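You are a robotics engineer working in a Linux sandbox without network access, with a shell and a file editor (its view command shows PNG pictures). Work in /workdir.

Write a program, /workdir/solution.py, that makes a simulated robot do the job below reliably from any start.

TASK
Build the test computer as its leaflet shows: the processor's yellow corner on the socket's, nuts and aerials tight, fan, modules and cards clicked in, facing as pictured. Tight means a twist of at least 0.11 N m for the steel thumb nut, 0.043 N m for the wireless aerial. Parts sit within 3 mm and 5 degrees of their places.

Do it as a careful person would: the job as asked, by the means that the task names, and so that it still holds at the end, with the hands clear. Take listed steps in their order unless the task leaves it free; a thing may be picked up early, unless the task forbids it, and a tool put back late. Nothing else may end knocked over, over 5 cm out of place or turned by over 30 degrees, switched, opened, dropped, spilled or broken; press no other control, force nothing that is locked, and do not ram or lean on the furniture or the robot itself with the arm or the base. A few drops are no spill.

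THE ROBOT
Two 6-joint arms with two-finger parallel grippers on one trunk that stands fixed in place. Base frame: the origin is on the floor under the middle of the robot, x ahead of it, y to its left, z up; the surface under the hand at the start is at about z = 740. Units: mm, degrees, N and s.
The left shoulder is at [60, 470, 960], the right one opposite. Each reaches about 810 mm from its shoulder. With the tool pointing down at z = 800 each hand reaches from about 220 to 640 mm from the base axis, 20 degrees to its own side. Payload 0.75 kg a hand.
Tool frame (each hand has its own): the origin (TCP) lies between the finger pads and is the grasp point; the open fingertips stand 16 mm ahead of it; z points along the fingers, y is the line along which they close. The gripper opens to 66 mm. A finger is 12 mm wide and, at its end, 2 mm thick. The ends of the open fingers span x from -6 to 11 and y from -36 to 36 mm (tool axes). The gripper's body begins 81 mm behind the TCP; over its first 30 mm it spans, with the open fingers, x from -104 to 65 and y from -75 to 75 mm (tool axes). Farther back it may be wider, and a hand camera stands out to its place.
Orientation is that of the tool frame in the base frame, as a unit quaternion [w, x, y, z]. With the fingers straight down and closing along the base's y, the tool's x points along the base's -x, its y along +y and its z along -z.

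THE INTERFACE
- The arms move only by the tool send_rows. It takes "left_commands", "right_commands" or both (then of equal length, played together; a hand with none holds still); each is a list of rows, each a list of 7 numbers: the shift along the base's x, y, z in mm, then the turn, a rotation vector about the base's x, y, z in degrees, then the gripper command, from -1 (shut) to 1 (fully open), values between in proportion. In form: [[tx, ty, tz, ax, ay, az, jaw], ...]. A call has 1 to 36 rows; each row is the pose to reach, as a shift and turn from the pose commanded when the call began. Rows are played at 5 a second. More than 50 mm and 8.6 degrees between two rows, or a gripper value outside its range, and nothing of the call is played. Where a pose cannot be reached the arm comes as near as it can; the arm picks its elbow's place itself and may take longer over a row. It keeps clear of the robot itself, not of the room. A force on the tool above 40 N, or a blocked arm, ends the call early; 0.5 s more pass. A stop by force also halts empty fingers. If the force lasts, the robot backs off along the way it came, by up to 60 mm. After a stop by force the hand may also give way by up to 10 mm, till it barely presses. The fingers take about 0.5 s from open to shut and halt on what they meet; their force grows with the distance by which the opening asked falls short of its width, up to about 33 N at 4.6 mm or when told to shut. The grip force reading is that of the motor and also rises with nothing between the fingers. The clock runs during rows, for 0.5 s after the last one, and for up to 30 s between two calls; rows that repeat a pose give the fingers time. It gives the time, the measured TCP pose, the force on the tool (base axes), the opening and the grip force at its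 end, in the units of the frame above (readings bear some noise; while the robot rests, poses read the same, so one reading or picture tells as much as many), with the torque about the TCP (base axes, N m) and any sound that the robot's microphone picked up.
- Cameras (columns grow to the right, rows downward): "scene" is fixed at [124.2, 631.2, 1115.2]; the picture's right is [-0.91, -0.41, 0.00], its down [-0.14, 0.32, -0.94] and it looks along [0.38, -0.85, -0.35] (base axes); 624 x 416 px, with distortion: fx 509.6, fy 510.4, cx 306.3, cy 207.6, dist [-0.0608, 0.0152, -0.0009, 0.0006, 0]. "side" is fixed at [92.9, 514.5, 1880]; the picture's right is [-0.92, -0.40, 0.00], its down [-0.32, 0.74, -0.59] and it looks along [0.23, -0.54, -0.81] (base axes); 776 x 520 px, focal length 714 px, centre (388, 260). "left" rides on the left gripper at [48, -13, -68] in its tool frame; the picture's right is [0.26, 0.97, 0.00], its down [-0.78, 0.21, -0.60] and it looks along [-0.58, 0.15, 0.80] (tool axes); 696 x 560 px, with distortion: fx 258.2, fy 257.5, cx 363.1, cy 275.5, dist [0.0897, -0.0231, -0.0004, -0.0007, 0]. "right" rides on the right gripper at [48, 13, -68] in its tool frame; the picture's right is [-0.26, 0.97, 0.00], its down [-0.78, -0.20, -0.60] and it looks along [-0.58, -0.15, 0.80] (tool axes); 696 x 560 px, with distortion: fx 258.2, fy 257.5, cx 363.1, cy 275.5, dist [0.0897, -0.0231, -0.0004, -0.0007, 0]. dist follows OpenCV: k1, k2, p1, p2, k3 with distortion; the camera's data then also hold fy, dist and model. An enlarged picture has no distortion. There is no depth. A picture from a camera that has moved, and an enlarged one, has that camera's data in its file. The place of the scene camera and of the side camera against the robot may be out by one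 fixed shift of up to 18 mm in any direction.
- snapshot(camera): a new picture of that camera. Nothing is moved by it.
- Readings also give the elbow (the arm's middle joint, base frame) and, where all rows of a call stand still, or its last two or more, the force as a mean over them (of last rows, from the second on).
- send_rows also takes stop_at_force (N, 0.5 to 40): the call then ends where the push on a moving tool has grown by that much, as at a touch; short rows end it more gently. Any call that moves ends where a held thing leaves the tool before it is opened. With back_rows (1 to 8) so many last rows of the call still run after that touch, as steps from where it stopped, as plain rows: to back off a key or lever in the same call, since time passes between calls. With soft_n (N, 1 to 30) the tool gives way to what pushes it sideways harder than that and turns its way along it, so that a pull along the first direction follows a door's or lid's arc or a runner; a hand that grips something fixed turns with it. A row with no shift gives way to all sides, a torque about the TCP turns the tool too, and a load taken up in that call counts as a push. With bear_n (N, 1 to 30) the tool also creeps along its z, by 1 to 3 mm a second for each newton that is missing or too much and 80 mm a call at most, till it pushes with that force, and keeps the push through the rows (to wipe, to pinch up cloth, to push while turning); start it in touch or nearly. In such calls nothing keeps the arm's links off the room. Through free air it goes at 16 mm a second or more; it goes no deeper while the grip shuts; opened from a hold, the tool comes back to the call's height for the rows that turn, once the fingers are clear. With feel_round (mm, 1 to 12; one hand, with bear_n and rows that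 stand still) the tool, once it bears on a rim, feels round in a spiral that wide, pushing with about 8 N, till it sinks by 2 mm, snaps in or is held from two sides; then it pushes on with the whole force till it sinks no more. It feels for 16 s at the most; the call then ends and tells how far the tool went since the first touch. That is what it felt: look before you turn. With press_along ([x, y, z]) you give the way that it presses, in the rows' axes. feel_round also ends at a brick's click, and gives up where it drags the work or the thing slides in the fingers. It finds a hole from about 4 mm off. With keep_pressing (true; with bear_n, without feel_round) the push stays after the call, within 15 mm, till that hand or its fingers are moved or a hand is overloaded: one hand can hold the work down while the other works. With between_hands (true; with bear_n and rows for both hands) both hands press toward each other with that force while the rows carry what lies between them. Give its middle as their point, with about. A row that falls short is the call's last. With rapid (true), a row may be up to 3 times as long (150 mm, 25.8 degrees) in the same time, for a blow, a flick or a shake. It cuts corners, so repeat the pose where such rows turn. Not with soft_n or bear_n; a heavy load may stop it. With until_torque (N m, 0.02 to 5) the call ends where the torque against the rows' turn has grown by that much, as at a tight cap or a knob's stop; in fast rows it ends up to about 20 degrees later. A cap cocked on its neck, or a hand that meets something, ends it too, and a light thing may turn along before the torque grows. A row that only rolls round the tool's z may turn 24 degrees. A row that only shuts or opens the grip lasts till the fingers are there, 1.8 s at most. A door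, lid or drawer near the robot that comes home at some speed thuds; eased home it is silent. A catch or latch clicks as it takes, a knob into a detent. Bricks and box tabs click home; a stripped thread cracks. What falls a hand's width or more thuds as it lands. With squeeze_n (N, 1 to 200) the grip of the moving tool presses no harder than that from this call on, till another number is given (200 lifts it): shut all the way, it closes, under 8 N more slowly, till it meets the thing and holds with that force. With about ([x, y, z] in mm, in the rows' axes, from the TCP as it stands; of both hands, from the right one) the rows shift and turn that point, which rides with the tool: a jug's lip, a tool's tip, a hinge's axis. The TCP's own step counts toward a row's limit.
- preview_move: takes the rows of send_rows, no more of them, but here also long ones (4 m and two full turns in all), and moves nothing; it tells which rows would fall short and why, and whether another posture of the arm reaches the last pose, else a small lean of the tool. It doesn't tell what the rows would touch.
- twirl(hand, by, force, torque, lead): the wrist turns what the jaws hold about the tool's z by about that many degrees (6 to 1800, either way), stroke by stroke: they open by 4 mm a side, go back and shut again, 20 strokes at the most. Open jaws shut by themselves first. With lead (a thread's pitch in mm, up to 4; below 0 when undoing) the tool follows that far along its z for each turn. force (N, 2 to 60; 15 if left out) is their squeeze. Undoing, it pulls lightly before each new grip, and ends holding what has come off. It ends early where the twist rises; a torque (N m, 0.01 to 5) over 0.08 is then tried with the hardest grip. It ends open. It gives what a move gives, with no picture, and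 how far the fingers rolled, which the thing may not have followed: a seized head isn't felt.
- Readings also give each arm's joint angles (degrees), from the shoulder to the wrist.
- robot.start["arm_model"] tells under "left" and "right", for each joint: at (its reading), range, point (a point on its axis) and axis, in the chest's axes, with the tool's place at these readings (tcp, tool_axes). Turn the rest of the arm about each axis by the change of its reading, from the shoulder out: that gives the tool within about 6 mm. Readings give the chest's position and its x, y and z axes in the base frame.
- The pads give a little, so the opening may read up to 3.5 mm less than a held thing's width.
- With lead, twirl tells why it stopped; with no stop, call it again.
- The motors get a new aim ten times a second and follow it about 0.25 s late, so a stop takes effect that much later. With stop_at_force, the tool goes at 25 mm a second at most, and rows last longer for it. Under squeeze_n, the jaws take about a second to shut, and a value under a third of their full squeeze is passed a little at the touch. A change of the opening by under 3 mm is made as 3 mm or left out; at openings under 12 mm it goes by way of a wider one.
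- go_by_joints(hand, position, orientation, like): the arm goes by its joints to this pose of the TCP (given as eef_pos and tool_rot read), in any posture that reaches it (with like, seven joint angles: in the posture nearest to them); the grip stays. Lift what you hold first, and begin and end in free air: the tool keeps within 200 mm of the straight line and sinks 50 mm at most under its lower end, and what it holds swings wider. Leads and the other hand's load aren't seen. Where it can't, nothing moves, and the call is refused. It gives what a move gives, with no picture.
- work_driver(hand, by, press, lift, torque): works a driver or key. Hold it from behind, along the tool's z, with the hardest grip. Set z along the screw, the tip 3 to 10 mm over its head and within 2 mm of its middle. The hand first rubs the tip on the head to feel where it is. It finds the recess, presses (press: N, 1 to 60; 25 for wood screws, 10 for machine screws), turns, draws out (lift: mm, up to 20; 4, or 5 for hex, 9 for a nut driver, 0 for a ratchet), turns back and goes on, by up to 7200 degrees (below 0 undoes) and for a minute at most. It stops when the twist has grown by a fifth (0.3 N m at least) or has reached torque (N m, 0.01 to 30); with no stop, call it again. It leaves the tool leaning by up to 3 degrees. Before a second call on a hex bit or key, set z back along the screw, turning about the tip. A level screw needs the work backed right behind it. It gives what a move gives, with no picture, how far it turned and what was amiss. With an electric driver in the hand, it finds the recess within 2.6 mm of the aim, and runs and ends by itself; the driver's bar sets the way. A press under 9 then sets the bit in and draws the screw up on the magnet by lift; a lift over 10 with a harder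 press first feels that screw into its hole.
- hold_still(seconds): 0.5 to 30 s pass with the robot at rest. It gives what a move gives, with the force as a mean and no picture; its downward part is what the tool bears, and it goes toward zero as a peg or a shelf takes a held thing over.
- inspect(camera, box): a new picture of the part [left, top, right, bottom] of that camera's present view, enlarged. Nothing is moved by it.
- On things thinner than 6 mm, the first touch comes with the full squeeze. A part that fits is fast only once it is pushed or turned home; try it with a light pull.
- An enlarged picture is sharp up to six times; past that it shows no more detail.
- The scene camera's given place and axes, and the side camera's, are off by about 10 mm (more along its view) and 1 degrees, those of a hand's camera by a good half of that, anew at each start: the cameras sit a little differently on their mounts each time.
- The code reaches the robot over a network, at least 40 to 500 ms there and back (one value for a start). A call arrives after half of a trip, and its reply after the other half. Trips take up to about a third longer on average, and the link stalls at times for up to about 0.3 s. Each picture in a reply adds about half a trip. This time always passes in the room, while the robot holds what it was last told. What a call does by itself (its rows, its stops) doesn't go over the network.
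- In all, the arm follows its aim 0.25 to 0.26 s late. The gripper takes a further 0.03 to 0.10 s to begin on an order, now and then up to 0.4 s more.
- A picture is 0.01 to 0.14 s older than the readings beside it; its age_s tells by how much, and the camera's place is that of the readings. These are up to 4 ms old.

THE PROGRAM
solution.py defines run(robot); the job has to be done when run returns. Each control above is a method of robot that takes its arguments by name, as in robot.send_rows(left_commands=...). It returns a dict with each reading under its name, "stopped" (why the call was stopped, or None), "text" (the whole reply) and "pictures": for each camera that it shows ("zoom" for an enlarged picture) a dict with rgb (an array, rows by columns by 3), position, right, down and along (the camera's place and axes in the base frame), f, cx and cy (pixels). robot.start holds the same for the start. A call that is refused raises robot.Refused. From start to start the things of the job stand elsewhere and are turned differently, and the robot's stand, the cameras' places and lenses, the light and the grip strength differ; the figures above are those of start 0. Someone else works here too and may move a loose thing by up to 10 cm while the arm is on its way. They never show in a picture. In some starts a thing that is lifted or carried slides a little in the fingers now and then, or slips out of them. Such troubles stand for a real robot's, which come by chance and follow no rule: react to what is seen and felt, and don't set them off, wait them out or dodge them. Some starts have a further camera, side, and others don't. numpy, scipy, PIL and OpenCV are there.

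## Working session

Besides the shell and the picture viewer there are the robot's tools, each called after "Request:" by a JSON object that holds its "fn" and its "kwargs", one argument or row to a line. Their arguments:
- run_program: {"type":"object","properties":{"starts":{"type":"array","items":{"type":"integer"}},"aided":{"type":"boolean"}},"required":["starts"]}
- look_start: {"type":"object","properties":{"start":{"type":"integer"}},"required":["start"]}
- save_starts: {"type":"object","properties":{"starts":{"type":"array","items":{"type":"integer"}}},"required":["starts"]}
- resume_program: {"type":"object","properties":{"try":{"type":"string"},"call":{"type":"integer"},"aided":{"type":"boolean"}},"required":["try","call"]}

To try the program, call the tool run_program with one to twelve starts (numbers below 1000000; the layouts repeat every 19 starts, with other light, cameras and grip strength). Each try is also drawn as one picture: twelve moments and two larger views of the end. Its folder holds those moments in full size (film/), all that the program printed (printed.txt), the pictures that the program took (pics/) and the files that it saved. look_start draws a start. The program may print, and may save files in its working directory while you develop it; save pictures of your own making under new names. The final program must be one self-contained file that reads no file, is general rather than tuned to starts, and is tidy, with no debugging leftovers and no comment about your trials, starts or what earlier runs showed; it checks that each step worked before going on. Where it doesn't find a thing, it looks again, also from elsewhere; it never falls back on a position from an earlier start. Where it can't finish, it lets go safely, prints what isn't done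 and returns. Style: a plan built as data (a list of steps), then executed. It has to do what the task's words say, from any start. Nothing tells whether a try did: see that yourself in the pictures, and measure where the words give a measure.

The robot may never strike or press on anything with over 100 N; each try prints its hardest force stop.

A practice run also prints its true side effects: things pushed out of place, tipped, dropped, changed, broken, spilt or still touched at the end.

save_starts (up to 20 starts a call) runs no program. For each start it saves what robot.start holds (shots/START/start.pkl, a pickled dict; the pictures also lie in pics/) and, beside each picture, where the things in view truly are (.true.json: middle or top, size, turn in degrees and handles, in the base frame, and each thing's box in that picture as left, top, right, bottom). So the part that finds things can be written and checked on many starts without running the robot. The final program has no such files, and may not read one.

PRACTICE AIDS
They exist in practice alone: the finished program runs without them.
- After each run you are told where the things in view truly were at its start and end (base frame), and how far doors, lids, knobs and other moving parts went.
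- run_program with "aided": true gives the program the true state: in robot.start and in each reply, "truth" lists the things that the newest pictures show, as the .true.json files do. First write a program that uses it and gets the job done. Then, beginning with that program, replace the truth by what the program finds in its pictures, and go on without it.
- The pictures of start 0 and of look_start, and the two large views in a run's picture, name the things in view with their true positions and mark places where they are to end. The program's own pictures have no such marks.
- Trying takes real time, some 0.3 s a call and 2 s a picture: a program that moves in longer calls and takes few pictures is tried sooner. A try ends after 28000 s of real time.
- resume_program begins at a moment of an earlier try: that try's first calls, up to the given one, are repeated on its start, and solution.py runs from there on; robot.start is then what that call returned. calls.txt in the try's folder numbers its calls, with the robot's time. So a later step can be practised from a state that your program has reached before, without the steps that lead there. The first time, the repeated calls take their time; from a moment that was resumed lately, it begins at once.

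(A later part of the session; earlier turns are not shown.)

```bash
cd /workdir && wc -l src/*.py && cat src/k_cell.py
```

```text
   111 src/a_geom.py
   159 src/b_shape.py
   151 src/c_view.py
    40 src/d_fit.py
    54 src/e_board.py
    62 src/f_parts.py
    77 src/g_hand.py
   116 src/h_sight.py
   230 src/i_search.py
   167 src/j_arm.py
   368 src/k_cell.py
   121 src/l_survey.py
   139 src/m_grips.py
   144 src/n_scene.py
   186 src/o_plan.py
   272 src/p_hold.py
   208 src/q_build.py
   142 src/r_run.py
  2747 total
from j_arm import *


# ---------------------------------------------------------------- moving among the things

class Setback(Exception):
    """A step did not go as planned; the message says how."""


class Stopped(Setback):
    """The robot has ended a move early."""


class NoWay(Setback):
    """An arm cannot get to a pose through free air."""


class NoRoom(Setback):
    """No hand can get at a part."""


class Thing:
    """Something on the table, with its pose where that is known."""

    def __init__(self, name, shape, frame=None, kind=None, veil=0.0, fitted=False):
        self.name, self.shape, self.frame, self.kind, self.veil = name, shape, frame, kind, veil
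        self.holder, self.fitted = None, fitted     # a thing that is fitted moves with the mainboard
        self.turned = 0.0                           # how far it has been turned down its thread

    @property
    def middle(self):
        return carry(self.frame, self.shape.middle)


def ball_gap(balls, others):
    """The least distance from each set of balls to some other balls."""
    flat = balls.reshape(-1, 4)
    gaps = [(cdist(flat[first:first + 8000, :3], others[:, :3]) - others[:, 3]).min(1) for first in range(0, len(flat), 8000)]
    return (np.concatenate(gaps).reshape(balls.shape[:-1]) - balls[..., 3]).min(-1)


class Cell:
    """The robot and what it knows of the table."""

    def __init__(self, robot):
        self.robot = robot
        self.arms = [Arm(side, robot.start) for side in ("left", "right")]
        self.things, self.grips, self.heard, self.slides = [], {}, "", 0
        self.random, self.setbacks = np.random.default_rng(0), 0
        for arm in self.arms:
            self.anchor(arm)

    def other(self, arm):
        return self.arms[1 - self.arms.index(arm)]

    def whims(self, count):
        """Random worths that grow with a step's setbacks, so that a choice that has failed is not made again and again."""
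        return self.setbacks * self.random.random(count)

    def call(self, control, **arguments):
        try:
            reply = getattr(self.robot, control)(**arguments)
        except self.robot.Refused as refusal:
            raise Setback(f"the robot has refused: {refusal}") from refusal
        for arm in self.arms:
            arm.note(reply)
            if arm.held and arm.held.holder is arm:
                arm.held.frame = arm.tool @ arm.in_hand
        self.heard += reply["text"]
        return reply

    def anchor(self, arm):
        """Commands the pose that holds an arm where it stands, as all later rows count from the commanded pose."""
        arm.start_afresh()
        x, y, z, w = Rotation.from_matrix(arm.command[:3, :3]).as_quat()
        with contextlib.suppress(Setback):
            self.call("go_by_joints", hand=arm.side, position=arm.command[:3, 3].tolist(), orientation=[w, x, y, z],
                      like=np.insert(arm.read, 2, 0).tolist())

    def room(self, balls, skip=()):
        """How far each ball is from the table and from the things that lie on it, up to 30 mm."""
        flat = balls.reshape(-1, 4)
        room = np.minimum(flat[:, 2] - flat[:, 3], 30)
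        for thing in self.things:
            if thing.frame is None or thing in skip or any(arm.held is thing for arm in self.arms):
                continue
            shape = thing.shape
            top = carry(thing.frame, shape.corners)[:, 2].max()
            near = np.nonzero(flat[:, 2] - flat[:, 3] - top < room)[0]
            local = carry(inverse(thing.frame), flat[near, :3])
            close = norm(local - np.clip(local, shape.low, shape.high), axis=1) - flat[near, 3] < room[near]
            near, local = near[close], local[close]
            for part in range(0, len(near), 8000):
                some = near[part:part + 8000]
                room[some] = np.minimum(room[some], depth_in(shape.solids, local[part:part + 8000]).min(1) - flat[some, 3])
        return room.reshape(balls.shape[:-1])

    def load_balls(self, arm, gap=None):
        """Balls that fill a gripper and what it holds, in its tool frame."""
        balls = hand_balls(arm.sign, arm.gap if gap is None else gap)
        return np.vstack([balls, carry_balls(arm.in_hand, arm.held.shape.balls)]) if arm.held else balls

    def arm_balls(self, arm, with_load=True):
        balls = self.load_balls(arm) if with_load else hand_balls(arm.sign, arm.gap)
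        return np.vstack([carry_balls(arm.tool, balls), arm.link_balls(arm.read)])

    def send(self, arm, reads, gaps=None, loads=None, relax=False, **options):
        """Plays joint readings to be reached, one a row, with the jaws' openings and the joint torques to push with.

        With relax, the command ends in the middle of the joints' friction, where they do not creep.
        """
        poses = []
        for index, read in enumerate(reads):
            arm.lean = np.clip(arm.lean + (read - arm.aim) / 0.08, -1, 1)
            arm.trim = arm.trim * np.exp(-np.abs(read - arm.aim).max() / 25)
            arm.aim = read
            aim = read + arm.lag(read, arm.lean) + arm.trim + (0 if loads is None else loads[index] / STIFFNESS)
            poses.append(chain(arm.sign, aim)[0])
        if relax:
            arm.lean = arm.lean * 0.0
            poses.append(chain(arm.sign, arm.aim + arm.lag(arm.aim, arm.lean) + arm.trim)[0])
        gaps = [arm.jaw] * len(poses) if gaps is None else gaps
        rows, last = [], arm.command
        for frame, gap in zip(poses, gaps):
            distance, angle = apart(last, frame)
            rows += [(step, gap) for step in between(last, frame, int(max(distance / 48, angle / 8.3)) + 1)]
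            last = frame
        while rows:
            count = next((index for index, (frame, _) in enumerate(rows[:36]) if apart(arm.command, frame)[1] > 160), 36)
            batch, rows = rows[:count], rows[count:]
            commands = [[*offset(arm.command, frame), float(np.clip(gap / 33 - 1, -1, 1))] for frame, gap in batch]
            reply = self.call("send_rows", **{arm.side + "_commands": commands}, **options)
            arm.command, arm.jaw = batch[-1]
            if reply["stopped"] or "out of reach" in reply["text"]:
                self.anchor(arm)
                raise Stopped(f"the {arm.side} arm was {reply['stopped'] or 'kept from its aim'}")
        return reply

    def line(self, arm, frame, pace=12, **options):
        """Moves the tool straight to a pose, by so many millimetres a row."""
        start = arm.tool_at(arm.aim)
        distance, angle = apart(start, frame)
        reads = [arm.read_for(step) for step in between(start, frame, int(max(distance, 4 * angle) / pace) + 1)]
        if not np.isfinite(reads).all():
            raise Setback(f"the {arm.side} arm does not reach")
        return self.send(arm, reads + reads[-1:] * 2, **options)

    def trim(self, arm, share=0.6):
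        """Corrects the commands to come by a share of how far the tool now is from its aim."""
        change = share * arm.correction(offset(arm.tool, arm.tool_at(arm.aim)))
        arm.lean = np.where(np.abs(change) > 0.15, np.sign(change), arm.lean)
        arm.trim = np.clip(arm.trim + change, -1.5, 1.5)

    def close_in(self, arm, frame, direction, stops=(9, 4), relax=False):
        """Comes to a pose along a direction, stopping short of it to make up for the arm's sag and friction."""
        direction = np.asarray(direction)
        if (frame[:3, 3] - arm.tool[:3, 3]) @ direction < stops[0] + 3:
            self.line(arm, shifted(frame, -(stops[0] + 6) * direction), 7)
        for short in stops:
            self.line(arm, shifted(frame, -short * direction), 7)
            self.trim(arm)
        return self.line(arm, frame, 5, relax=relax)

    def land(self, arm, frame, direction, stops, points, tolerance):
        """Closes in on a pose till some points of the tool miss their places by little, sideways and along the way.

        Gives whether they came near; if not, something is in the way.
        """
        blocked = 0
        for attempt in range(5):
            self.close_in(arm, frame, direction, stops if attempt == 0 else stops[-2:], relax=True)
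            miss = carry(arm.tool, points) - carry(frame, points)
            along = miss @ direction
            miss = np.array([norm(miss - np.outer(along, direction), axis=1).max(), abs(along.mean())])
            blocked += miss.max() > 3
            if (miss < np.multiply(tolerance, 1 + 0.25 * attempt)).all() or blocked > 1:
                break
        return miss.max() < 3

    def leeway(self, arm, start, end, meeting):
        """How much room, up to 16 mm, a way leaves that is straight in the joints; less will do near its ends."""
        count = int(np.abs((end - start) * [1, 1, 0.8, 0.4, 0.4, 0.3]).max() / 1.5) + 2
        reads = np.linspace(start, end, count)
        base, bend = arm.base, arm.bend((start + end) / 2)
        balls = carry_balls(np.array([base @ chain(arm.sign, read + bend)[0] for read in reads]), self.load_balls(arm))
        gone, left = (norm(balls[..., :3] - balls[index, :, :3], axis=-1) for index in (0, -1))
        room = self.room(balls)
        leeway = room[room < np.minimum(room[0] + 0.25 * gone, np.maximum(room[-1], 0) + 0.25 * left) - 1.5].min(initial=16)
        others = self.arm_balls(self.other(arm))
        others = others[others[:, 3] > 4]
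        links = ball_gap(np.array([arm.link_balls(read) for read in reads[::3]]), others)
        if leeway < 4 or links.min() < min(12, links[0] - 3):
            return 0
        large = balls[0, :, 3] > 4
        room = ball_gap(balls[:, large, None], others)
        near_end = np.maximum(room[-1], 3) + 0.3 * left[:, large] if meeting else np.inf
        return leeway * (room > np.minimum(np.minimum(room[0] + 0.3 * gone[:, large], near_end) - 1.5, 24)).all()

    def raised(self, arm, read, height):
        """The posture that lifts the tool by a height, drawn toward the shoulder as far as its reach needs."""
        tool = arm.tool_at(read)
        inward = unit((arm.shoulder - tool[:3, 3]) * [1, 1, 0])
        for draw in (0, 20, 50, 100):
            frame = shifted(tool, draw * inward + [0, 0, height])
            if arm.margin(frame) > -4:
                return arm.read_for(frame)
        return read - np.array([0, 0.12, 0, 0, 0, 0]) * height

    def route(self, arm, goal, meeting=False):
        """Postures by which an arm gets to a posture without touching anything, and the room that they leave; or None."""
        if not np.isfinite(goal).all():
            return None
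        known, heights = {}, sorted(itertools.product((0, 40, 90, 160), repeat=2), key=sum)

        def leeway(start, end):
            key = start.tobytes() + end.tobytes()
            if key not in known:
                known[key] = self.leeway(arm, start, end, meeting and end is goal)
            return known[key]
        ups, downs = ({height: [self.raised(arm, read, height)] * (height > 0) for height in (0, 40, 90, 160)}
                      for read in (arm.aim, goal))
        hubs = [[], [self.raised(arm, (arm.aim + goal) / 2, 200)]] + [[arm.rest]] * (not arm.held)
        for need, hub, (up, down) in itertools.product((16, 8, 4), hubs, heights):
            way = [arm.aim, *ups[up], *hub, *downs[down], goal]
            if all(leeway(start, end) >= need for start, end in zip(way, way[1:])):
                return way, [leeway(start, end) for start, end in zip(way, way[1:])]
        return None

    def go(self, arm, goal):
        """Takes an arm to a posture through free air, moving the other arm aside if need be."""
        other = self.other(arm)
        way = self.route(arm, goal, other.held is not None)
        if way is None and not other.held:
            self.make_way(arm)
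            way = self.route(arm, goal)
        if way is None and self.room(carry_balls(arm.tool, self.load_balls(arm))).min() < 2:
            self.send(arm, list(np.linspace(arm.aim, self.raised(arm, arm.aim, 40), 9)[1:]), relax=True)
            way = self.route(arm, goal, other.held is not None)
        self.follow(arm, way)

    def follow(self, arm, way):
        """Goes along a route, the slower the less room it leaves."""
        if way is None:
            raise NoWay(f"no free way for the {arm.side} arm")
        (postures, leeways), reads, arm.local = way, [], np.eye(4)
        for start, end, leeway in zip(postures, postures[1:], leeways):
            sweep = np.abs((end - start) * [10, 10, 8, 5, 5, 4.5]).max()
            count = int(sweep / (leeway * (1.6 if arm.held else 2.25))) + 2
            share = np.arange(1, count + 1) / count
            reads += list(start + np.outer(share - 0.09 * np.sin(2 * np.pi * share), end - start))
        self.send(arm, reads + reads[-1:] * 2, relax=True)
        if apart(arm.tool, arm.tool_at(arm.aim))[0] > 25:
            self.anchor(arm)
            raise Stopped(f"the {arm.side} arm has not got to its aim")

    def make_way(self, arm):
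        """Sends the other arm to its rest, if it holds nothing and can get there."""
        other = self.other(arm)
        if not other.held and np.abs(other.read - other.rest).max() > 5:
            with contextlib.suppress(NoWay):
                self.follow(other, self.route(other, other.rest))

    def travel(self, arm, frame):
        self.go(arm, arm.read_for(frame))

    def press(self, arm, frames, point, forces):
        """Goes through some poses while it pushes down, at a point of the world, with a force for each."""
        reads = [arm.read_for(frame) for frame in frames]
        if not np.isfinite(reads).all():
            raise Setback(f"the {arm.side} arm does not reach")
        _, points, axes = chain(arm.sign, reads[-1])
        load = torques(points, axes, carry(inverse(arm.base), point), -arm.base[2, :3])
        return self.send(arm, reads, loads=np.outer(np.broadcast_to(forces, len(reads)), load))

    def feel_in(self, arm, force):
        """Lets the robot feel for the hole under a held part and push it in with a force; takes the push off again."""
        self.call("send_rows", **{arm.side + "_commands": [[0.0] * 6 + [-1.0]] * 2}, bear_n=force, feel_round=3,
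                  press_along=(-arm.base[2, :3]).tolist())
        self.anchor(arm)

    def jaws(self, arm, gap, **options):
        """Opens or shuts a gripper where it stands."""
        commands = [[0.0] * 6 + [float(np.clip(gap / 33 - 1, -1, 1))]] * 2
        arm.jaw = gap
        reply = self.call("send_rows", **{arm.side + "_commands": commands}, **options)
        if reply["stopped"]:
            self.anchor(arm)
        return reply

    # ------------------------------------------------------------ looking

    def view_of(self, arm, picture):
        """A hand camera's picture, placed in the world, and the joint readings that it was taken at."""
        camera = pose(picture["position"], square(np.stack([picture[axis] for axis in ("right", "down", "along")], 1)))
        read = unchain(arm.sign, camera @ inverse(arm.mount))
        view = View(picture, arm.tool_at(read) @ arm.eye)
        view.arm, view.read, view.picture, view.mat = arm, read, picture, arm.mat
        mask_fingers(view, arm.tool_at(read), arm.gap)
        other = self.other(arm)
        balls = np.vstack([carry_balls(other.tool, BODY_BALLS), other.link_balls(other.read)])
        for *middle, radius in carry_balls(inverse(view.camera), balls):
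            if middle[2] > 0.5 * norm(middle):
                cv2.circle(view.free, view.pixels(np.array(middle)).astype(int).tolist(),
                           int(view.focal[0] * radius / middle[2]), 0, -1)
        mask_fingers(view, other.tool, other.gap, 1.5)
        return view

    def look(self, arm, points=None, doubt=(1.5, 0.25)):
        """Takes a picture, and an enlarged one of some points; where the mainboard shows, it tells the arm's errors."""
        arm.local = np.eye(4)
        view = self.view_of(arm, self.robot.snapshot(camera=arm.side)["pictures"][arm.side])
        view.close = None if points is None else self.zoom(view, points)
        target = SPECKS.mean(0) if points is None else points.mean(0)
        views, least = [view] + [view.close] * bool(view.close), 7 if doubt[0] < 2 else 14
        apparent, count, information = board_by_specks(views, *doubt, int(20 + 60 * doubt[1]))
        specks = SPECKS[view.shows(view.project(SPECKS))]
        if count < 12 and points is not None and (norm(specks - target, axis=1) < 150).sum() > 15:
            views += filter(None, [self.zoom(view, specks[np.argsort(norm(specks - target, axis=1))[:40]])])
            apparent, count, information = board_by_specks(views, *doubt, 40)
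        if count < least and specks_in_sight(view.camera) > 40:
            (apparent, count, information), least = board_by_specks(views, doubt[0] + 6, doubt[1] + 0.7, 80), 13
        view.doubt = 0.7
        if count >= least:
            there = about(-target)[:3]
            view.doubt = min(np.sqrt(0.01 + np.trace(there @ np.linalg.solve(information, there.T)) / 3), 0.7)
            view.camera, change = inverse(apparent) @ view.camera, self.follow_board(apparent)
            if count >= 14:
                arm.learn(view.read, change @ apparent, information)
            arm.local = view.camera @ inverse(arm.tool_at(view.read) @ arm.eye)
        if view.close:
            view.close.camera, view.close.doubt = view.camera, view.doubt
        return view

    def looks(self, arms, points):
        """Pictures of some points by some hands, taken anew if they show that the mainboard has slid."""
        slides = self.slides
        views = [self.look(arm, points) for arm in arms if arm]
        return views if slides == self.slides else [self.look(arm, points) for arm in arms if arm]

    def follow_board(self, apparent):
        """Where the mainboard has slid, moves the world's frame with it; gives that change of frame."""
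        slide = offset(np.eye(4), apparent) * [1, 1, 0, 0, 0, 1]
        if norm(slide * [1, 1, 0, 0, 0, 2]) < 2 or not any(thing.fitted for thing in self.things):
            return np.eye(4)
        change, self.slides = inverse(nudged(np.eye(4), slide)), self.slides + 1
        for thing in self.things:
            if thing.frame is not None and not thing.fitted:
                thing.frame = change @ thing.frame
        for arm in self.arms:
            arm.rebase(change)
        return change

    def zoom(self, view, points, margin=8):
        """An enlarged picture of some points of a view that was just taken; None where that would show no more."""
        pixels = view.project(points)
        low, high = np.maximum(pixels.min(0) - margin, 0), np.minimum(pixels.max(0) + margin, view.size - 1)
        share = max(((high - low) / view.size).max(), 1 / 6)
        if (high <= low).any() or share > 0.6:
            return None
        half = share * (view.size - 1) / 2
        middle = np.clip((low + high) / 2, half, view.size - 1 - half)
        corners = np.r_[middle - half, middle + half].round().astype(int).tolist()
        picture = self.robot.inspect(camera=view.arm.side, box=corners)["pictures"]["zoom"]
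        scale = 0.5 if share < 0.3 else 0.75
        return self.view_of(view.arm, dict(
            picture, rgb=cv2.resize(picture["rgb"], None, fx=scale, fy=scale, interpolation=cv2.INTER_AREA),
            f=picture["f"] * scale, fy=picture.get("fy", picture["f"]) * scale,
            cx=(picture["cx"] + 0.5) * scale - 0.5, cy=(picture["cy"] + 0.5) * scale - 0.5))
```

```bash
cd /workdir && cat src/p_hold.py
```

```text
from o_plan import *


# ---------------------------------------------------------------- taking, passing on and letting go

DOWN = np.array([0, 0, -1.0])
PINCH = pose((3.5, 0, 12))
BACKS = (45, 30, 60, 80, 100, 20)       # from how far back a hand may come in


def above(frame, height):
    return shifted(frame, -height * DOWN)


def backed(tool, distance):
    return tool @ pose((0, 0, -distance))


def pinched(arm, in_hand):
    """The pose in the hand that is nearest to a given one and lies flat between the pads."""
    nominal = inverse(PINCH) @ inverse(arm.grip)
    step = offset(np.eye(4), inverse(PINCH) @ in_hand @ inverse(nominal))
    return PINCH @ nudged(np.eye(4), step * [1, 0, 1, 0, 1, 0]) @ nominal


def hiders(cell, part):
    return [(thing.shape.solids, thing.frame) for thing in cell.things if thing.frame is not None and thing is not part
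            and norm(thing.middle - part.middle) < thing.shape.radius + part.shape.radius + 60]


def spread_between(shape, one, other):
    """How far the corners of a shape lie apart at two poses, at the most."""
    return norm(carry(one, shape.corners) - carry(other, shape.corners), axis=1).max()


def measure(cell, part, views, swing=8):
    """Fits a held part's pose in the hand to some views, that hand's first; gives how well the edges support it.

    The part may have swung between the pads by about so many degrees; the greater a change, the more support it needs.
    """
    arm, shape, random = part.holder, part.shape, np.random.default_rng(0)
    pinch, expected = arm.tool @ PINCH, arm.tool @ pinched(arm, arm.in_hand)
    slopes = block_diag(pinch[:3, :3].T, pinch[:3, :3].T)
    slopes[:3, 3:] = pinch[:3, :3].T @ np.radians(np.cross(np.eye(3), pinch[:3, 3] - expected[:3, 3])).T
    belief = slopes.T @ trust((4, 0.3, 4), (0.8, swing, 0.8)) @ slopes
    sharp, own, others = [copy.copy(view.close or view) for view in views], views[0].doubt, hiders(cell, part)
    for view, enlarged in zip(views, sharp):
        enlarged.doubt = 0.1 if view.arm is arm else np.hypot(own, view.doubt)
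    search = Search(sharp, [], [], (0, 0), (5, 5))

    def slid(starts, count, spreads):
        """The likeliest of many poses that lie slid between the pads from some poses."""
        slides = random.normal(size=(count, 6)) * [1, 0, 1, 0, swing / 4, 0] * np.resize(spreads, (count, 1))
        slides = np.array([pinch @ nudged(np.eye(4), slide) for slide in slides]) @ inverse(pinch)
        frames = (slides[:, None] @ starts).reshape(-1, 4, 4)
        return frames[np.argsort(-search.edge_score(shape, frames, sharp, 100))]

    def worth(found):
        change = np.tanh(spread_between(shape, found[0], expected) / 5) * (0.02 if len(views) > 1 else 0.1)
        return found[1] * (0.15 + search.colour_score(shape, found[0][None], sharp, 900)[0]) * (1 - change)

    def best_of(starts):
        return max((fit(shape, start, sharp, (1.2, 0.8, 0.5, 0.3, 0.25), (expected, belief), others) for start in starts), key=worth)
    starts = []
    for start in slid(expected[None], 4000, (1.5, 3, 4, 7))[:150]:
        if len(starts) < 10 and all(spread_between(shape, start, other) > 3 for other in starts):
            starts.append(start)
    frame, support = best_of([expected] + [slid(start[None], 8 * swing, 0.6)[0] for start in starts])
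    sight = unit(frame[:3, 3] - views[0].camera[:3, 3])
    for way in (sight, frame[:3, np.argmax(shape.high - shape.low)], sight):
        frame, support = best_of([shifted(frame, step * way) for step in (0, -1.5, 1.5, -3, 3)])
    if support < 0.25 + 0.17 * np.tanh(spread_between(shape, frame, expected) / 10):
        frame, support = arm.tool @ arm.in_hand, 0
    arm.in_hand = inverse(arm.tool) @ frame
    if len(views) > 1 and support > 0.35 and views[1].doubt < own:
        seen = fit(shape, frame, [views[1].close or views[1]], (0.5, 0.3), (frame, trust(own, 0.01)), others)[0]
        arm.local = pose(seen[:3, 3] - frame[:3, 3]) @ arm.local
    part.frame = arm.tool @ arm.in_hand
    return support


def around(part, frame=None):
    """Points that frame a part in a picture."""
    shape = part.shape
    return carry(part.frame if frame is None else frame, shape.middle + 1.2 * (shape.corners - shape.middle))


def gauge(cell, part, watcher=None):
    """Sees how a part lies in the hand, again if it has slid; the other hand may watch from the side."""
    check_hold(cell, part.holder)
    for swing in (8, 8, 45):
        before = part.frame
        views = cell.looks((part.holder, watcher), around(part))
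        support = measure(cell, part, views, swing)
        if support > 0.35 and (spread_between(part.shape, before, part.frame) < 4 or swing > 8):
            break


def check_hold(cell, arm):
    """Makes sure that a part is still between the fingers; if not, it is taken to lie below them."""
    part = arm.held
    if part and not -4.5 < arm.gap - arm.width < 2.5:
        arm.held, part.holder, part.frame = None, None, above(part.frame, PCB - part.middle[2])
        raise Setback(f"the {part.name} has slipped from the {arm.side} hand")


def come_near(cell, arm, poses):
    """Takes an arm through free air to the first of some poses that it can get to."""
    for frame in poses:
        if arm.margin(frame) > -1:
            with contextlib.suppress(NoWay):
                return cell.travel(arm, frame)
    raise NoWay(f"no free way for the {arm.side} arm")


def approach(cell, arm, part, tool, gap):
    """Opens a hand and takes it to where it can come straight in to a pose on a part; shuns that grip if it cannot."""
    cell.jaws(arm, gap, squeeze_n=200)
    way = np.array([backed(tool, back) for back in range(0, max(BACKS) + 1, 5)])
    room = np.minimum.accumulate(cell.room(carry_balls(way, hand_balls(arm.sign, gap)), [part]).min(1))
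    try:
        come_near(cell, arm, [way[back // 5] for back in BACKS if room[back // 5] > min(room[0], 1.5) - 1])
    except NoWay:
        cell.grips[part.kind].shun(inverse(part.frame) @ tool)
        raise


def take(cell, arm, part, grip, width, gap):
    """Closes a hand on a part, whether that lies or is held out by the other hand."""
    approach(cell, arm, part, part.frame @ grip, gap)
    if part.holder:
        gauge(cell, part, arm)
    view = cell.look(arm, around(part)).sharpest(part.middle)
    view.doubt = 0.05
    place, support = fit(part.shape, part.frame, [view], (2, 1.2, 0.7, 0.4), (part.frame, trust(1.2, 2)), hiders(cell, part))
    if support < 0.3:
        raise Setback(f"the {part.name} is not where it was")
    tool = place @ grip
    landed = cell.land(arm, tool, tool[:3, 2], (14, 8, 4), [(0, 0, TIP)], (1.3, 1.1))
    arm.grip, arm.width = grip, width
    if landed and gap > width + 9:
        cell.jaws(arm, width + 6)
    in_hand = pinched(arm, inverse(arm.tool) @ place)
    if landed:
        cell.jaws(arm, 0)
    if not (landed and -4.5 < arm.gap - width < 4):
        cell.grips[part.kind].shun(grip)
        cell.jaws(arm, gap)
        draw_back(cell, arm, part)
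        raise Setback(f"the {arm.side} hand did not get hold of the {part.name}")
    arm.held, arm.in_hand, arm.width, arm.hold_failed = part, in_hand, max(width, arm.gap), False
    part.holder = arm


def draw_back(cell, arm, part):
    """Draws an open hand back from a part, as far as it takes to be clear of it."""
    tool, balls = arm.tool_at(arm.aim), hand_balls(arm.sign, arm.gap)
    skin = carry(inverse(tool) @ part.frame, part.shape.skin)
    within = TIP - skin[np.abs(skin[:, 0]) < 30, 2].min(initial=TIP)
    for back in (max(40, within + 12), 40, 25, 15):
        way = np.array(between(tool, backed(tool, back), 5))
        if arm.margin(way[-1]) > -2 and (back == 15 or cell.room(carry_balls(way, balls), [part]).min() > 0):
            return cell.line(arm, way[-1], 8, relax=True)


def let_go(cell, arm, gap, place=None):
    """Opens a hand and draws it back; the part stays at a place, or in the other hand."""
    part, arm.held = arm.held, None
    if part.holder is arm:
        part.holder, part.frame = None, place
    cell.jaws(arm, gap)
    draw_back(cell, arm, part)


def pick_up(cell, arm, part, grips):
    _, tools, gaps = hold_costs(cell, arm, part, part.frame, grips)
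    part.frame = tools[0] @ inverse(grips.frames[0])
    cell.make_way(arm)
    take(cell, arm, part, grips.frames[0], grips.widths[0], gaps[0])
    cell.line(arm, above(arm.tool_at(arm.aim), 20), 5, relax=True)
    gauge(cell, part)


def place_for_hand(cell, part, place):
    """The one of a place's like poses that suits the hand that holds a part, and the opening to let go with there."""
    arm = part.holder
    grips = cell.grips[part.kind].with_taken(inverse(arm.in_hand), arm.width).only([-1])
    costs, tools, gaps = hold_costs(cell, arm, part, place, grips)
    if not np.isfinite(costs[0]):
        raise Setback(f"the {part.name} has shifted in the {arm.side} hand")
    return tools[0] @ arm.in_hand, gaps[0]


def carry_over(cell, part, place, heights):
    """Brings a held part over a place."""
    arm, place = part.holder, place_for_hand(cell, part, place)[0]
    come_near(cell, arm, [above(place, height) @ inverse(arm.in_hand) for height in heights])
    check_hold(cell, arm)


def ease_down(cell, part, place, low, patience):
    """Lowers a held part to a height over a place, and stirs it where it sticks; gives the height that it gets to."""
    arm, stuck = part.holder, 0
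    grip, height = inverse(arm.in_hand), part.frame[2, 3] - place[2, 3]
    while height > low + 0.7 and stuck <= patience:
        if stuck < 2:
            lower = above(place, max(height - 3.5, low - 0.5)) @ grip
            cell.press(arm, [lower] * 3, place[:3, 3], 2 * stuck)
        else:
            angles, radius = np.arange(1, 17) * np.pi / 4, 0.8 * (stuck - 1)
            stirs = np.c_[np.cos(angles), np.sin(angles), np.zeros((16, 3)), np.sin(1.5 * angles) * 40 / (30 + part.shape.radius)]
            frames = [nudged(above(place, height - 1), radius * stir) @ grip for stir in (*stirs, *np.zeros((2, 6)))]
            cell.press(arm, frames, place[:3, 3], 2.5)
        before, height = height, part.frame[2, 3] - place[2, 3]
        stuck = stuck + 1 if height > before - 0.7 else 0
    return height


def shoves(cell, part):
    """Ways and lengths by which a lying part can slide freely to where a hand gets at it, the best first."""
    skin = carry_balls(part.frame, np.insert(part.shape.skin[::3], 3, 0, axis=1))
    least, options = min(cell.room(skin, [part]).min(), 0) - 1.5, []
    long_axis = part.frame[:3, np.argmax(part.shape.high - part.shape.low)]
    for angle in range(0, 360, 30):
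        way = rz(angle) @ unit(long_axis * [1, 1, 0] + [1e-6, 0, 0])
        for length in range(5, 71, 5):
            moved = shifted(part.frame, length * way)
            on_table = (np.abs(part.middle[:2] + length * way[:2]) < (-FRONT - 25, 440)).all()
            if not on_table or cell.room(skin + np.r_[length * way, 0], [part]).min() < least:
                break
            if length % 15 == 10 and length > 15:
                cost = min(hold_costs(cell, arm, part, moved, cell.grips[part.kind])[0].min() for arm in cell.arms)
                options.append((min(cost, 30) + 0.02 * length + cell.whims(1)[0], way, length))
    return [option[1:] for option in sorted(options, key=lambda option: option[0])]


def pushers(cell, arm, part, way, length):
    """The first and last pose for shut fingers that push a part along a way, with how awkward that is; or None."""
    skin = carry(part.frame, part.shape.skin)
    skin = skin[np.abs((skin - part.middle) @ np.cross(way, UP[0])) < 4]
    rear = skin[skin @ way < (skin @ way).min() + 4]
    behind = np.r_[part.middle[:2] + ((rear - part.middle) @ way).min() * way[:2], min(rear[:, 2].min() + 2, part.middle[2])]
    balls, options = hand_balls(arm.sign, 0), []
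    for tilt, heading, roll in grid((0, 15, 30, 45), range(0, 360, 30), range(0, 360, 30)):
        tool = pose(behind, facing(rz(heading) @ ry(-tilt) @ DOWN, roll)) @ pose((-3.5, 0, -TIP))
        first, last = shifted(tool, -12 * way), shifted(tool, (length - 3) * way)
        if arm.margin(np.array([first, last, above(first, 30), above(last, 30)])).min() < 2:
            continue
        path = np.array(between(above(first, 20), first, 2) + between(first, last, 7))
        slack = (cell.room(carry_balls(path, balls), [part]) - needed_room(balls)).min()
        touch = depth_in(part.shape.solids, carry(inverse(part.frame) @ tool, balls[:, :3])).min(1) - balls[:, 3]
        if slack > -0.5 and touch.min() > -7 and touch[balls[:, 2] < -5].min() > -3:
            options.append((0.05 * tilt + 3 * np.exp(-slack) + 2 * abs(tool[:3, 0] @ way), arm, first, last))
    return min(options, key=lambda option: option[0], default=None)


def shove(cell, part):
    """Pushes a lying part that no hand can get at to a better place."""
    for way, length in shoves(cell, part)[:10]:
        options = [option for arm in cell.arms if (option := pushers(cell, arm, part, way, length))]
        if options:
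            _, arm, first, last = min(options, key=lambda option: option[0])
            cell.make_way(arm)
            cell.jaws(arm, 0)
            come_near(cell, arm, [above(first, height) for height in (30, 45, 20)])
            cell.look(arm)
            if cell.land(arm, first, DOWN, (14, 8, 4), [(0, 0, TIP)], (1.5, 1)):
                part.frame = shifted(part.frame, length * way)
                cell.line(arm, last, 3, stop_at_force=25)
            cell.line(arm, shifted(arm.tool_at(arm.aim), -4 * way - 30 * DOWN), 6, relax=True)
            return cell.jaws(arm, OPEN)
    raise NoRoom(f"no hand can get at the {part.name}")
```

```bash
cd /workdir && cat src/q_build.py src/r_run.py
```

```text
from p_hold import *


# ---------------------------------------------------------------- building the parts in

STROKE_STEP = 6     # degrees a row, in turning a part down its thread


class Thread(typing.NamedTuple):
    travel: float       # how far the part goes down its thread
    pitch: float
    squeeze: float      # the grip, which slips before the thread can strip
    twist: float        # the torque at which a stroke ends


class Step(typing.NamedTuple):
    title: str
    kind: Kind
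    place: np.ndarray   # where the part comes to sit; one with a thread, before it is turned
    mouth: float        # how far above that it enters
    play: float         # by how much it may miss sideways there
    clicks: bool = False
    thread: Thread = None
    onto: Kind = None   # the part that it lies on


def foot_of(part):
    """Some points at the lower end of a part, in its own frame."""
    low = part.shape.points[part.shape.points[:, 2] < 5]
    return low[pick_some(12, len(low))]


def misfit(part, place, frame):
    """How far a pose is from a place: sideways, in height, in angle, and in the height of its body's highest corner."""
    step, body = offset(place, frame), part.shape.solids[0]
    angle = np.degrees(np.arccos(min(frame[2, 2], 1))) if part.kind.round else norm(step[3:])
    return np.array([norm(step[:2]), abs(step[2]), angle, step[2] + np.abs(frame[2, :2]) @ body[3:5]])


def seen_at(cell, part, place, arms):
    """The pose near a place at which the hands' cameras see a part, and how well its edges support that."""
    views = cell.looks(arms, around(part, place))
    length = part.shape.solids[0, 3]
    starts = [place] + [place @ pose((0, 0, 2.5), ry(np.degrees(rise / length))) for rise in (-2.5, 2.5) if length > 30]
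    return max((fit(part.shape, start, [view.close or view for view in views], (2.5, 1.5, 1, 0.6, 0.35),
                    (start, trust(1.5, 3)), hiders(cell, part)) for start in starts), key=lambda found: found[1])


def sits(cell, part, step):
    """Whether a part, as it was last seen, sits at a step's place; if so, it is taken to be just there."""
    allowed = (4, 3, 8, 3.5) if step.clicks else (2.2, 1.7, 4, 2.5)
    for place in step.place @ cell.grips[part.kind].alike:
        if (misfit(part, place, part.frame) < allowed).all():
            part.frame = place
            return True
    return False


def check_seat(cell, part, step, arms):
    """Makes sure by the look of it that a part that was left at a step's place sits there."""
    left_at = part.frame
    part.frame, support = seen_at(cell, part, left_at, arms)
    if support < 0.3 or not sits(cell, part, step):
        part.frame = left_at
        locate(cell, part)
        if not sits(cell, part, step):
            raise Setback(f"the {part.name} does not sit in its place")


def true_place(cell, step, arms):
    """A step's place, moved with the part that it lies on."""
    for base in cell.things:
        if step.onto and base.kind is step.onto:
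            step_aside = offset(base.frame, seen_at(cell, base, base.frame, arms)[0])
            return nudged(step.place, np.clip(step_aside * [1, 1, 0, 0, 0, 1], -1.3, 1.3))
    return step.place


def set_in(cell, part, step):
    """Lines a held part up with its place, lowers it, clicks it in where that is asked, and lets go."""
    arm, foot = part.holder, foot_of(part)
    carry_over(cell, part, step.place, step.mouth + np.array([14, 20, 9]))
    watcher = vantage(cell, [cell.other(arm)], part, carry(part.frame, foot), [(arm.tool @ arm.eye)[:3, 3]], -0.5)
    goal, cell.heard = true_place(cell, step, (arm, watcher)), ""
    for attempt in range(4):
        gauge(cell, part, watcher)
        place, gap = place_for_hand(cell, part, goal)
        at_mouth = above(place, step.mouth + (-1 if step.clicks else 2.5)) @ inverse(arm.in_hand)
        cell.land(arm, at_mouth, DOWN, (8, 4), carry(arm.in_hand, foot), (step.play, 2))
        if not step.clicks:
            ease_down(cell, part, place, 0, 4)
        gauge(cell, part, watcher)
        aside, height, angle, _ = misfit(part, place, part.frame)
        if step.clicks and height < step.mouth + 3 and aside < 2 + 0.5 * attempt and angle < 6:
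            cell.feel_in(arm, 22 + 2 * attempt)
        if "snap" in cell.heard or (not step.clicks and height < min(0.5 * step.mouth, 2)):
            let_go(cell, arm, gap, place)
            return check_seat(cell, part, step, (arm, watcher))
        cell.line(arm, above(arm.tool, step.mouth + 14 - (part.frame - place)[2, 3]), 5, relax=True)
    raise Setback(f"the {part.name} does not go in")


def put_down(cell, part, place):
    arm = part.holder
    carry_over(cell, part, place, (20, 15, 30))
    gauge(cell, part)
    place, gap = place_for_hand(cell, part, place)
    cell.close_in(arm, above(place, 2) @ inverse(arm.in_hand), DOWN, (10, 5))
    ease_down(cell, part, place, -5, 1)
    let_go(cell, arm, gap, place)


def hand_over(cell, part, grip, width, place):
    giver, taker = part.holder, cell.other(part.holder)
    cell.travel(giver, place @ inverse(giver.in_hand))
    check_hold(cell, giver)
    take(cell, taker, part, grip, width, min(width + 10, OPEN))
    let_go(cell, giver, min(giver.width + 10, OPEN))
    gauge(cell, part)


def bring(cell, part, goal, pushed=False):
    """Takes a part from grip to grip till it is held by one that suits a goal; without a goal, sets it aside."""
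    for _ in range(12):
        arm, grips, action, target = Transfer(cell, part, goal, pushed).solve()
        if not part.holder:
            pick_up(cell, arm, part, grips)
        elif action == "hand over":
            hand_over(cell, part, *target)
        elif action == "put down":
            put_down(cell, part, target)
            if goal is None:
                return
            locate(cell, part)
        else:
            return
    raise Setback(f"the {part.name} does not get into a fitting grip")


def longest_run(good):
    """Where the longest stretch of true values begins, and its length, for each row."""
    lengths = np.zeros((len(good), good.shape[1] + 1), int)
    for column in reversed(range(good.shape[1])):
        lengths[:, column] = (lengths[:, column + 1] + 1) * good[:, column]
    return lengths.argmax(1), lengths.max(1)


def best_stroke(cell, part, seat):
    """The arm, opening and tool poses, in the part's frame, that turn a round part clockwise by the most at one go."""
    grips = cell.grips[part.kind]
    grips = grips.only(grips.frames[:, 2, 2] < -0.25)
    turns = np.array([pose(rotation=rz(-angle)) for angle in range(0, 720, STROKE_STEP)])
    poses = turns @ grips.frames[:, None]
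    prices = 25 * grips.flaws + 150 * (1 + grips.frames[:, 2, 2])
    options, best = [], (-np.inf, None)
    for arm in cell.arms:
        good = arm.margin(above(seat, 12) @ poses) > 2
        good[good] = (arm.margin(seat @ poses[good]) > 2) & (arm.margin(backed(seat @ poses[good], 28)) > 0)
        worths = np.minimum(STROKE_STEP * longest_run(good)[1], 290) - prices
        options += [(worth, arm, index, good[index]) for index, worth in enumerate(worths) if good[index].any()]
    for hope, arm, index, good in sorted(options, key=lambda option: -option[0])[:150]:
        for spare, price in ((14, 0), (8, 25)) if hope > best[0] else ():
            balls = hand_balls(arm.sign, grips.widths[index] + spare)
            room = cell.room(carry_balls(seat @ poses[index, :len(turns) // 2], balls), [part]) - needed_room(balls)
            (first,), (count,) = longest_run(good[None] & np.tile(room.min(1) > 2, 2))
            count = min(count, 290 // STROKE_STEP)
            worth = STROKE_STEP * count - prices[index] - price
            if count > 3 and worth > best[0]:
                best = worth, (arm, grips.widths[index], spare, poses[index, first:first + count])
    if best[1] is None:
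        raise Setback(f"there is no room to turn the {part.name}")
    return best[1]


def tighten(cell, part, step):
    """Turns a part down its thread, stroke by stroke, till fresh grips in a row meet the twist that is asked."""
    thread, start = step.thread, step.place
    seat = above(start, -thread.travel)
    arm, width, spare, stroke = best_stroke(cell, part, seat)
    place = part.frame = above(start, -min(thread.pitch * part.turned / 360, thread.travel))
    cell.make_way(arm)
    approach(cell, arm, part, place @ stroke[0], width + spare)
    stops, done, whole, first = 0, 0, 360 * thread.travel / thread.pitch, part.turned
    while stops < (2 if part.turned > 0.85 * whole else 4):
        if part.turned > first:
            cell.send(arm, [arm.read_for(place @ grip) for grip in [*stroke[done::-1], stroke[0]]], relax=True)
        if part.turned > first + 1.6 * whole + 360:
            raise Setback(f"the {part.name} does not get tight")
        cell.look(arm)
        tool = place @ stroke[0]
        if (np.abs(carry(inverse(tool), arm.tool[:3, 3])) > (2, 1.3, 2.5)).any():
            cell.land(arm, tool, tool[:3, 2], (14, 8, 4) if part.turned == first else (7, 3.5), [(0, 0, TIP)], (1.3, 2))
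        cell.jaws(arm, 0, squeeze_n=thread.squeeze)
        if not -4.5 < arm.gap - width < 2.5:
            cell.jaws(arm, width + spare, squeeze_n=200)
            draw_back(cell, arm, part)
            raise Setback(f"the {arm.side} hand did not get hold of the {part.name}")
        try:
            cell.send(arm, [arm.read_for(place @ grip) for grip in stroke[1:]], until_torque=thread.twist)
            done, stops = len(stroke) - 1, 0
        except Stopped as stop:
            done = np.argmin([apart(place @ grip, arm.tool)[1] for grip in stroke])
            stops = (stops + 1 if done <= 4 else 1) * ("torque" in str(stop))
        cell.jaws(arm, width + spare, squeeze_n=200)
        part.turned += STROKE_STEP * max(done, 1)
        place = part.frame = above(start, -min(thread.pitch * part.turned / 360, thread.travel))
    draw_back(cell, arm, part)
    check_seat(cell, part, step._replace(place=seat), (arm,))
from q_build import *


# ---------------------------------------------------------------- the job

def card_step(title, kind, slot):
    x, y, length, width = SLOTS[slot]
    return Step(title, kind, pose((x, y, SLOT_TOP - TAB), rz(0 if length > width else -90)), TAB, 0.9, clicks=True)


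PLAN = [
    Step("processor into its socket", PROCESSOR, pose((*SOCKET, 33.6)), 3, 0.7),
    Step("heat sink onto the studs", SINK, pose((*SOCKET, 39.6)), 15, 0.9),
    *[Step(f"{which} thumb nut tight", NUT, pose((*stud, 47)), 8.4, 0.7, thread=Thread(4.9, 0.8, 200, 0.13))
      for which, stud in zip(("near", "far"), STUDS)],
    Step("fan clicked onto the heat sink", FAN, pose((*SOCKET, 62.8)), 6.5, 0.6, clicks=True, onto=SINK),
    card_step("left memory stick clicked in", MEMORY, "left memory"),
    card_step("right memory stick clicked in", MEMORY, "right memory"),
    card_step("orange module clicked in", ORANGE, "orange"),
    card_step("yellow module clicked in", YELLOW, "yellow"),
    card_step("graphics card clicked in", GRAPHICS, "graphics"),
    card_step("sound card clicked in", SOUND, "sound"),
    *[Step(f"{which} aerial tight", AERIAL, pose((*post, 44)), 6.2, 0.8, thread=Thread(1.8, 0.6, 26, 0.06))
      for which, post in zip(("far", "near"), POSTS[::-1])],
]


def covers(other, part, place):
    """Whether a loose thing lies on a part that is at some place, or over it."""
    lifted = np.vstack([carry(above(place, height), part.shape.skin[::3]) for height in (6, 12, 20)])
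    return depth_in(other.shape.solids, carry(inverse(other.frame), lifted)).min() < -1


def loose_things(cell, but):
    return [thing for thing in cell.things if thing.kind and not thing.fitted and thing.frame is not None and thing is not but]


def choose_part(cell, step):
    """The part for a step: one that is in hand, else the nearest of its kind that lies free."""
    def trouble(part):
        if part.frame is None or part.holder:
            return -1 if part.holder else np.inf
        covered = any(covers(other, part, part.frame) for other in loose_things(cell, part))
        return norm(part.middle - step.place[:3, 3]) + 20 * hindrance(cell, part, None, []) + 1000 * covered
    return min((part for part in cell.things if part.kind is step.kind and not part.fitted), key=trouble)


def hindrance(cell, part, place, gone):
    """How awkward it would be to hold a part where it lies, and at a place, if some things were gone."""
    things, cell.things = cell.things, [thing for thing in cell.things if thing not in gone]
    transfer, cell.things = Transfer(cell, part, place), things
    return min(transfer.start.min(), 40) + (place is not None) * min(transfer.end.min(), 40)


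def clear_round(cell, part, place):
    """Sets aside the loose parts that lie on a part or on its place, or that keep the hands from either."""
    loose = sorted(loose_things(cell, part), key=lambda other: min(
        ball_gap(carry_balls(frame, part.shape.balls), carry_balls(other.frame, other.shape.balls)) for frame in (part.frame, place)))
    gone = [other for other in loose if covers(other, part, place) or (not part.holder and covers(other, part, part.frame))]
    spoilt = hindrance(cell, part, place, gone) - 10
    if spoilt > 0 and spoilt > hindrance(cell, part, place, loose):
        choices = [[*gone, *more] for count in (1, 2, 3) for more in itertools.combinations(loose[:6 - count], count)]
        gone = min([gone] + choices, key=lambda some: hindrance(cell, part, place, some) + 7 * len(some))
    for other in sorted(set(gone), key=lambda other: -other.middle[2]):
        empty_hands(cell)
        locate(cell, other)
        bring(cell, other, None)
    return bool(gone)


def empty_hands(cell):
    for arm in cell.arms:
        if arm.held:
            bring(cell, arm.held, None)


def build_in(cell, step):
    """Gets a part for a step, frees it and its place, and sets it in; gives the part."""
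    part = choose_part(cell, step)
    if not part.holder:
        empty_hands(cell)
        locate(cell, part)
    elif part.holder.hold_failed:
        cell.grips[part.kind].shun(part.holder.grip)
    if clear_round(cell, part, step.place):
        locate(cell, part)
    if step.clicks or part.holder or not sits(cell, part, step):
        if not part.holder and hindrance(cell, part, None, []) > 39 - 7 * min(cell.setbacks, 4):
            shove(cell, part)
            locate(cell, part)
        bring(cell, part, step.place, step.clicks)
        part.holder.hold_failed = True      # unless the part goes in now
        set_in(cell, part, step)
    part.fitted = True
    return part


def carry_out(cell, step):
    """Does a step, and goes at it anew after each setback."""
    part = None
    for cell.setbacks in range(12):
        try:
            for arm in cell.arms:
                check_hold(cell, arm)
            part = part or build_in(cell, step)
            return tighten(cell, part, step) if step.thread else None
        except (Setback, ValueError) as setback:
            print(f"{step.title}: {setback}")
    raise Setback("a step has failed too often")


def set_down(cell, arm):
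    """Lowers what a hand holds straight down till it stands on something, and lets go."""
    with contextlib.suppress(Setback):
        ease_down(cell, arm.held, above(arm.held.frame, -250), 0, 1)
    let_go(cell, arm, min(arm.width + 12, OPEN), arm.held.frame)


def withdraw(cell):
    """Puts down what the hands still hold and takes them away from the work."""
    for arm in cell.arms * 2:
        with contextlib.suppress(Setback, ValueError):
            check_hold(cell, arm)
            if arm.held:
                bring(cell, arm.held, None)
        with contextlib.suppress(Setback):
            if arm.held:
                set_down(cell, arm)
            cell.go(arm, arm.rest)


def run(robot):
    cell, done = Cell(robot), 0
    cell.grips = all_grips()
    try:
        take_stock(cell)
        for step in PLAN:
            carry_out(cell, step)
            done += 1
    except Setback as setback:
        print(f"Not done, as {setback}: " + ", ".join(step.title for step in PLAN[done:]))
    withdraw(cell)
```

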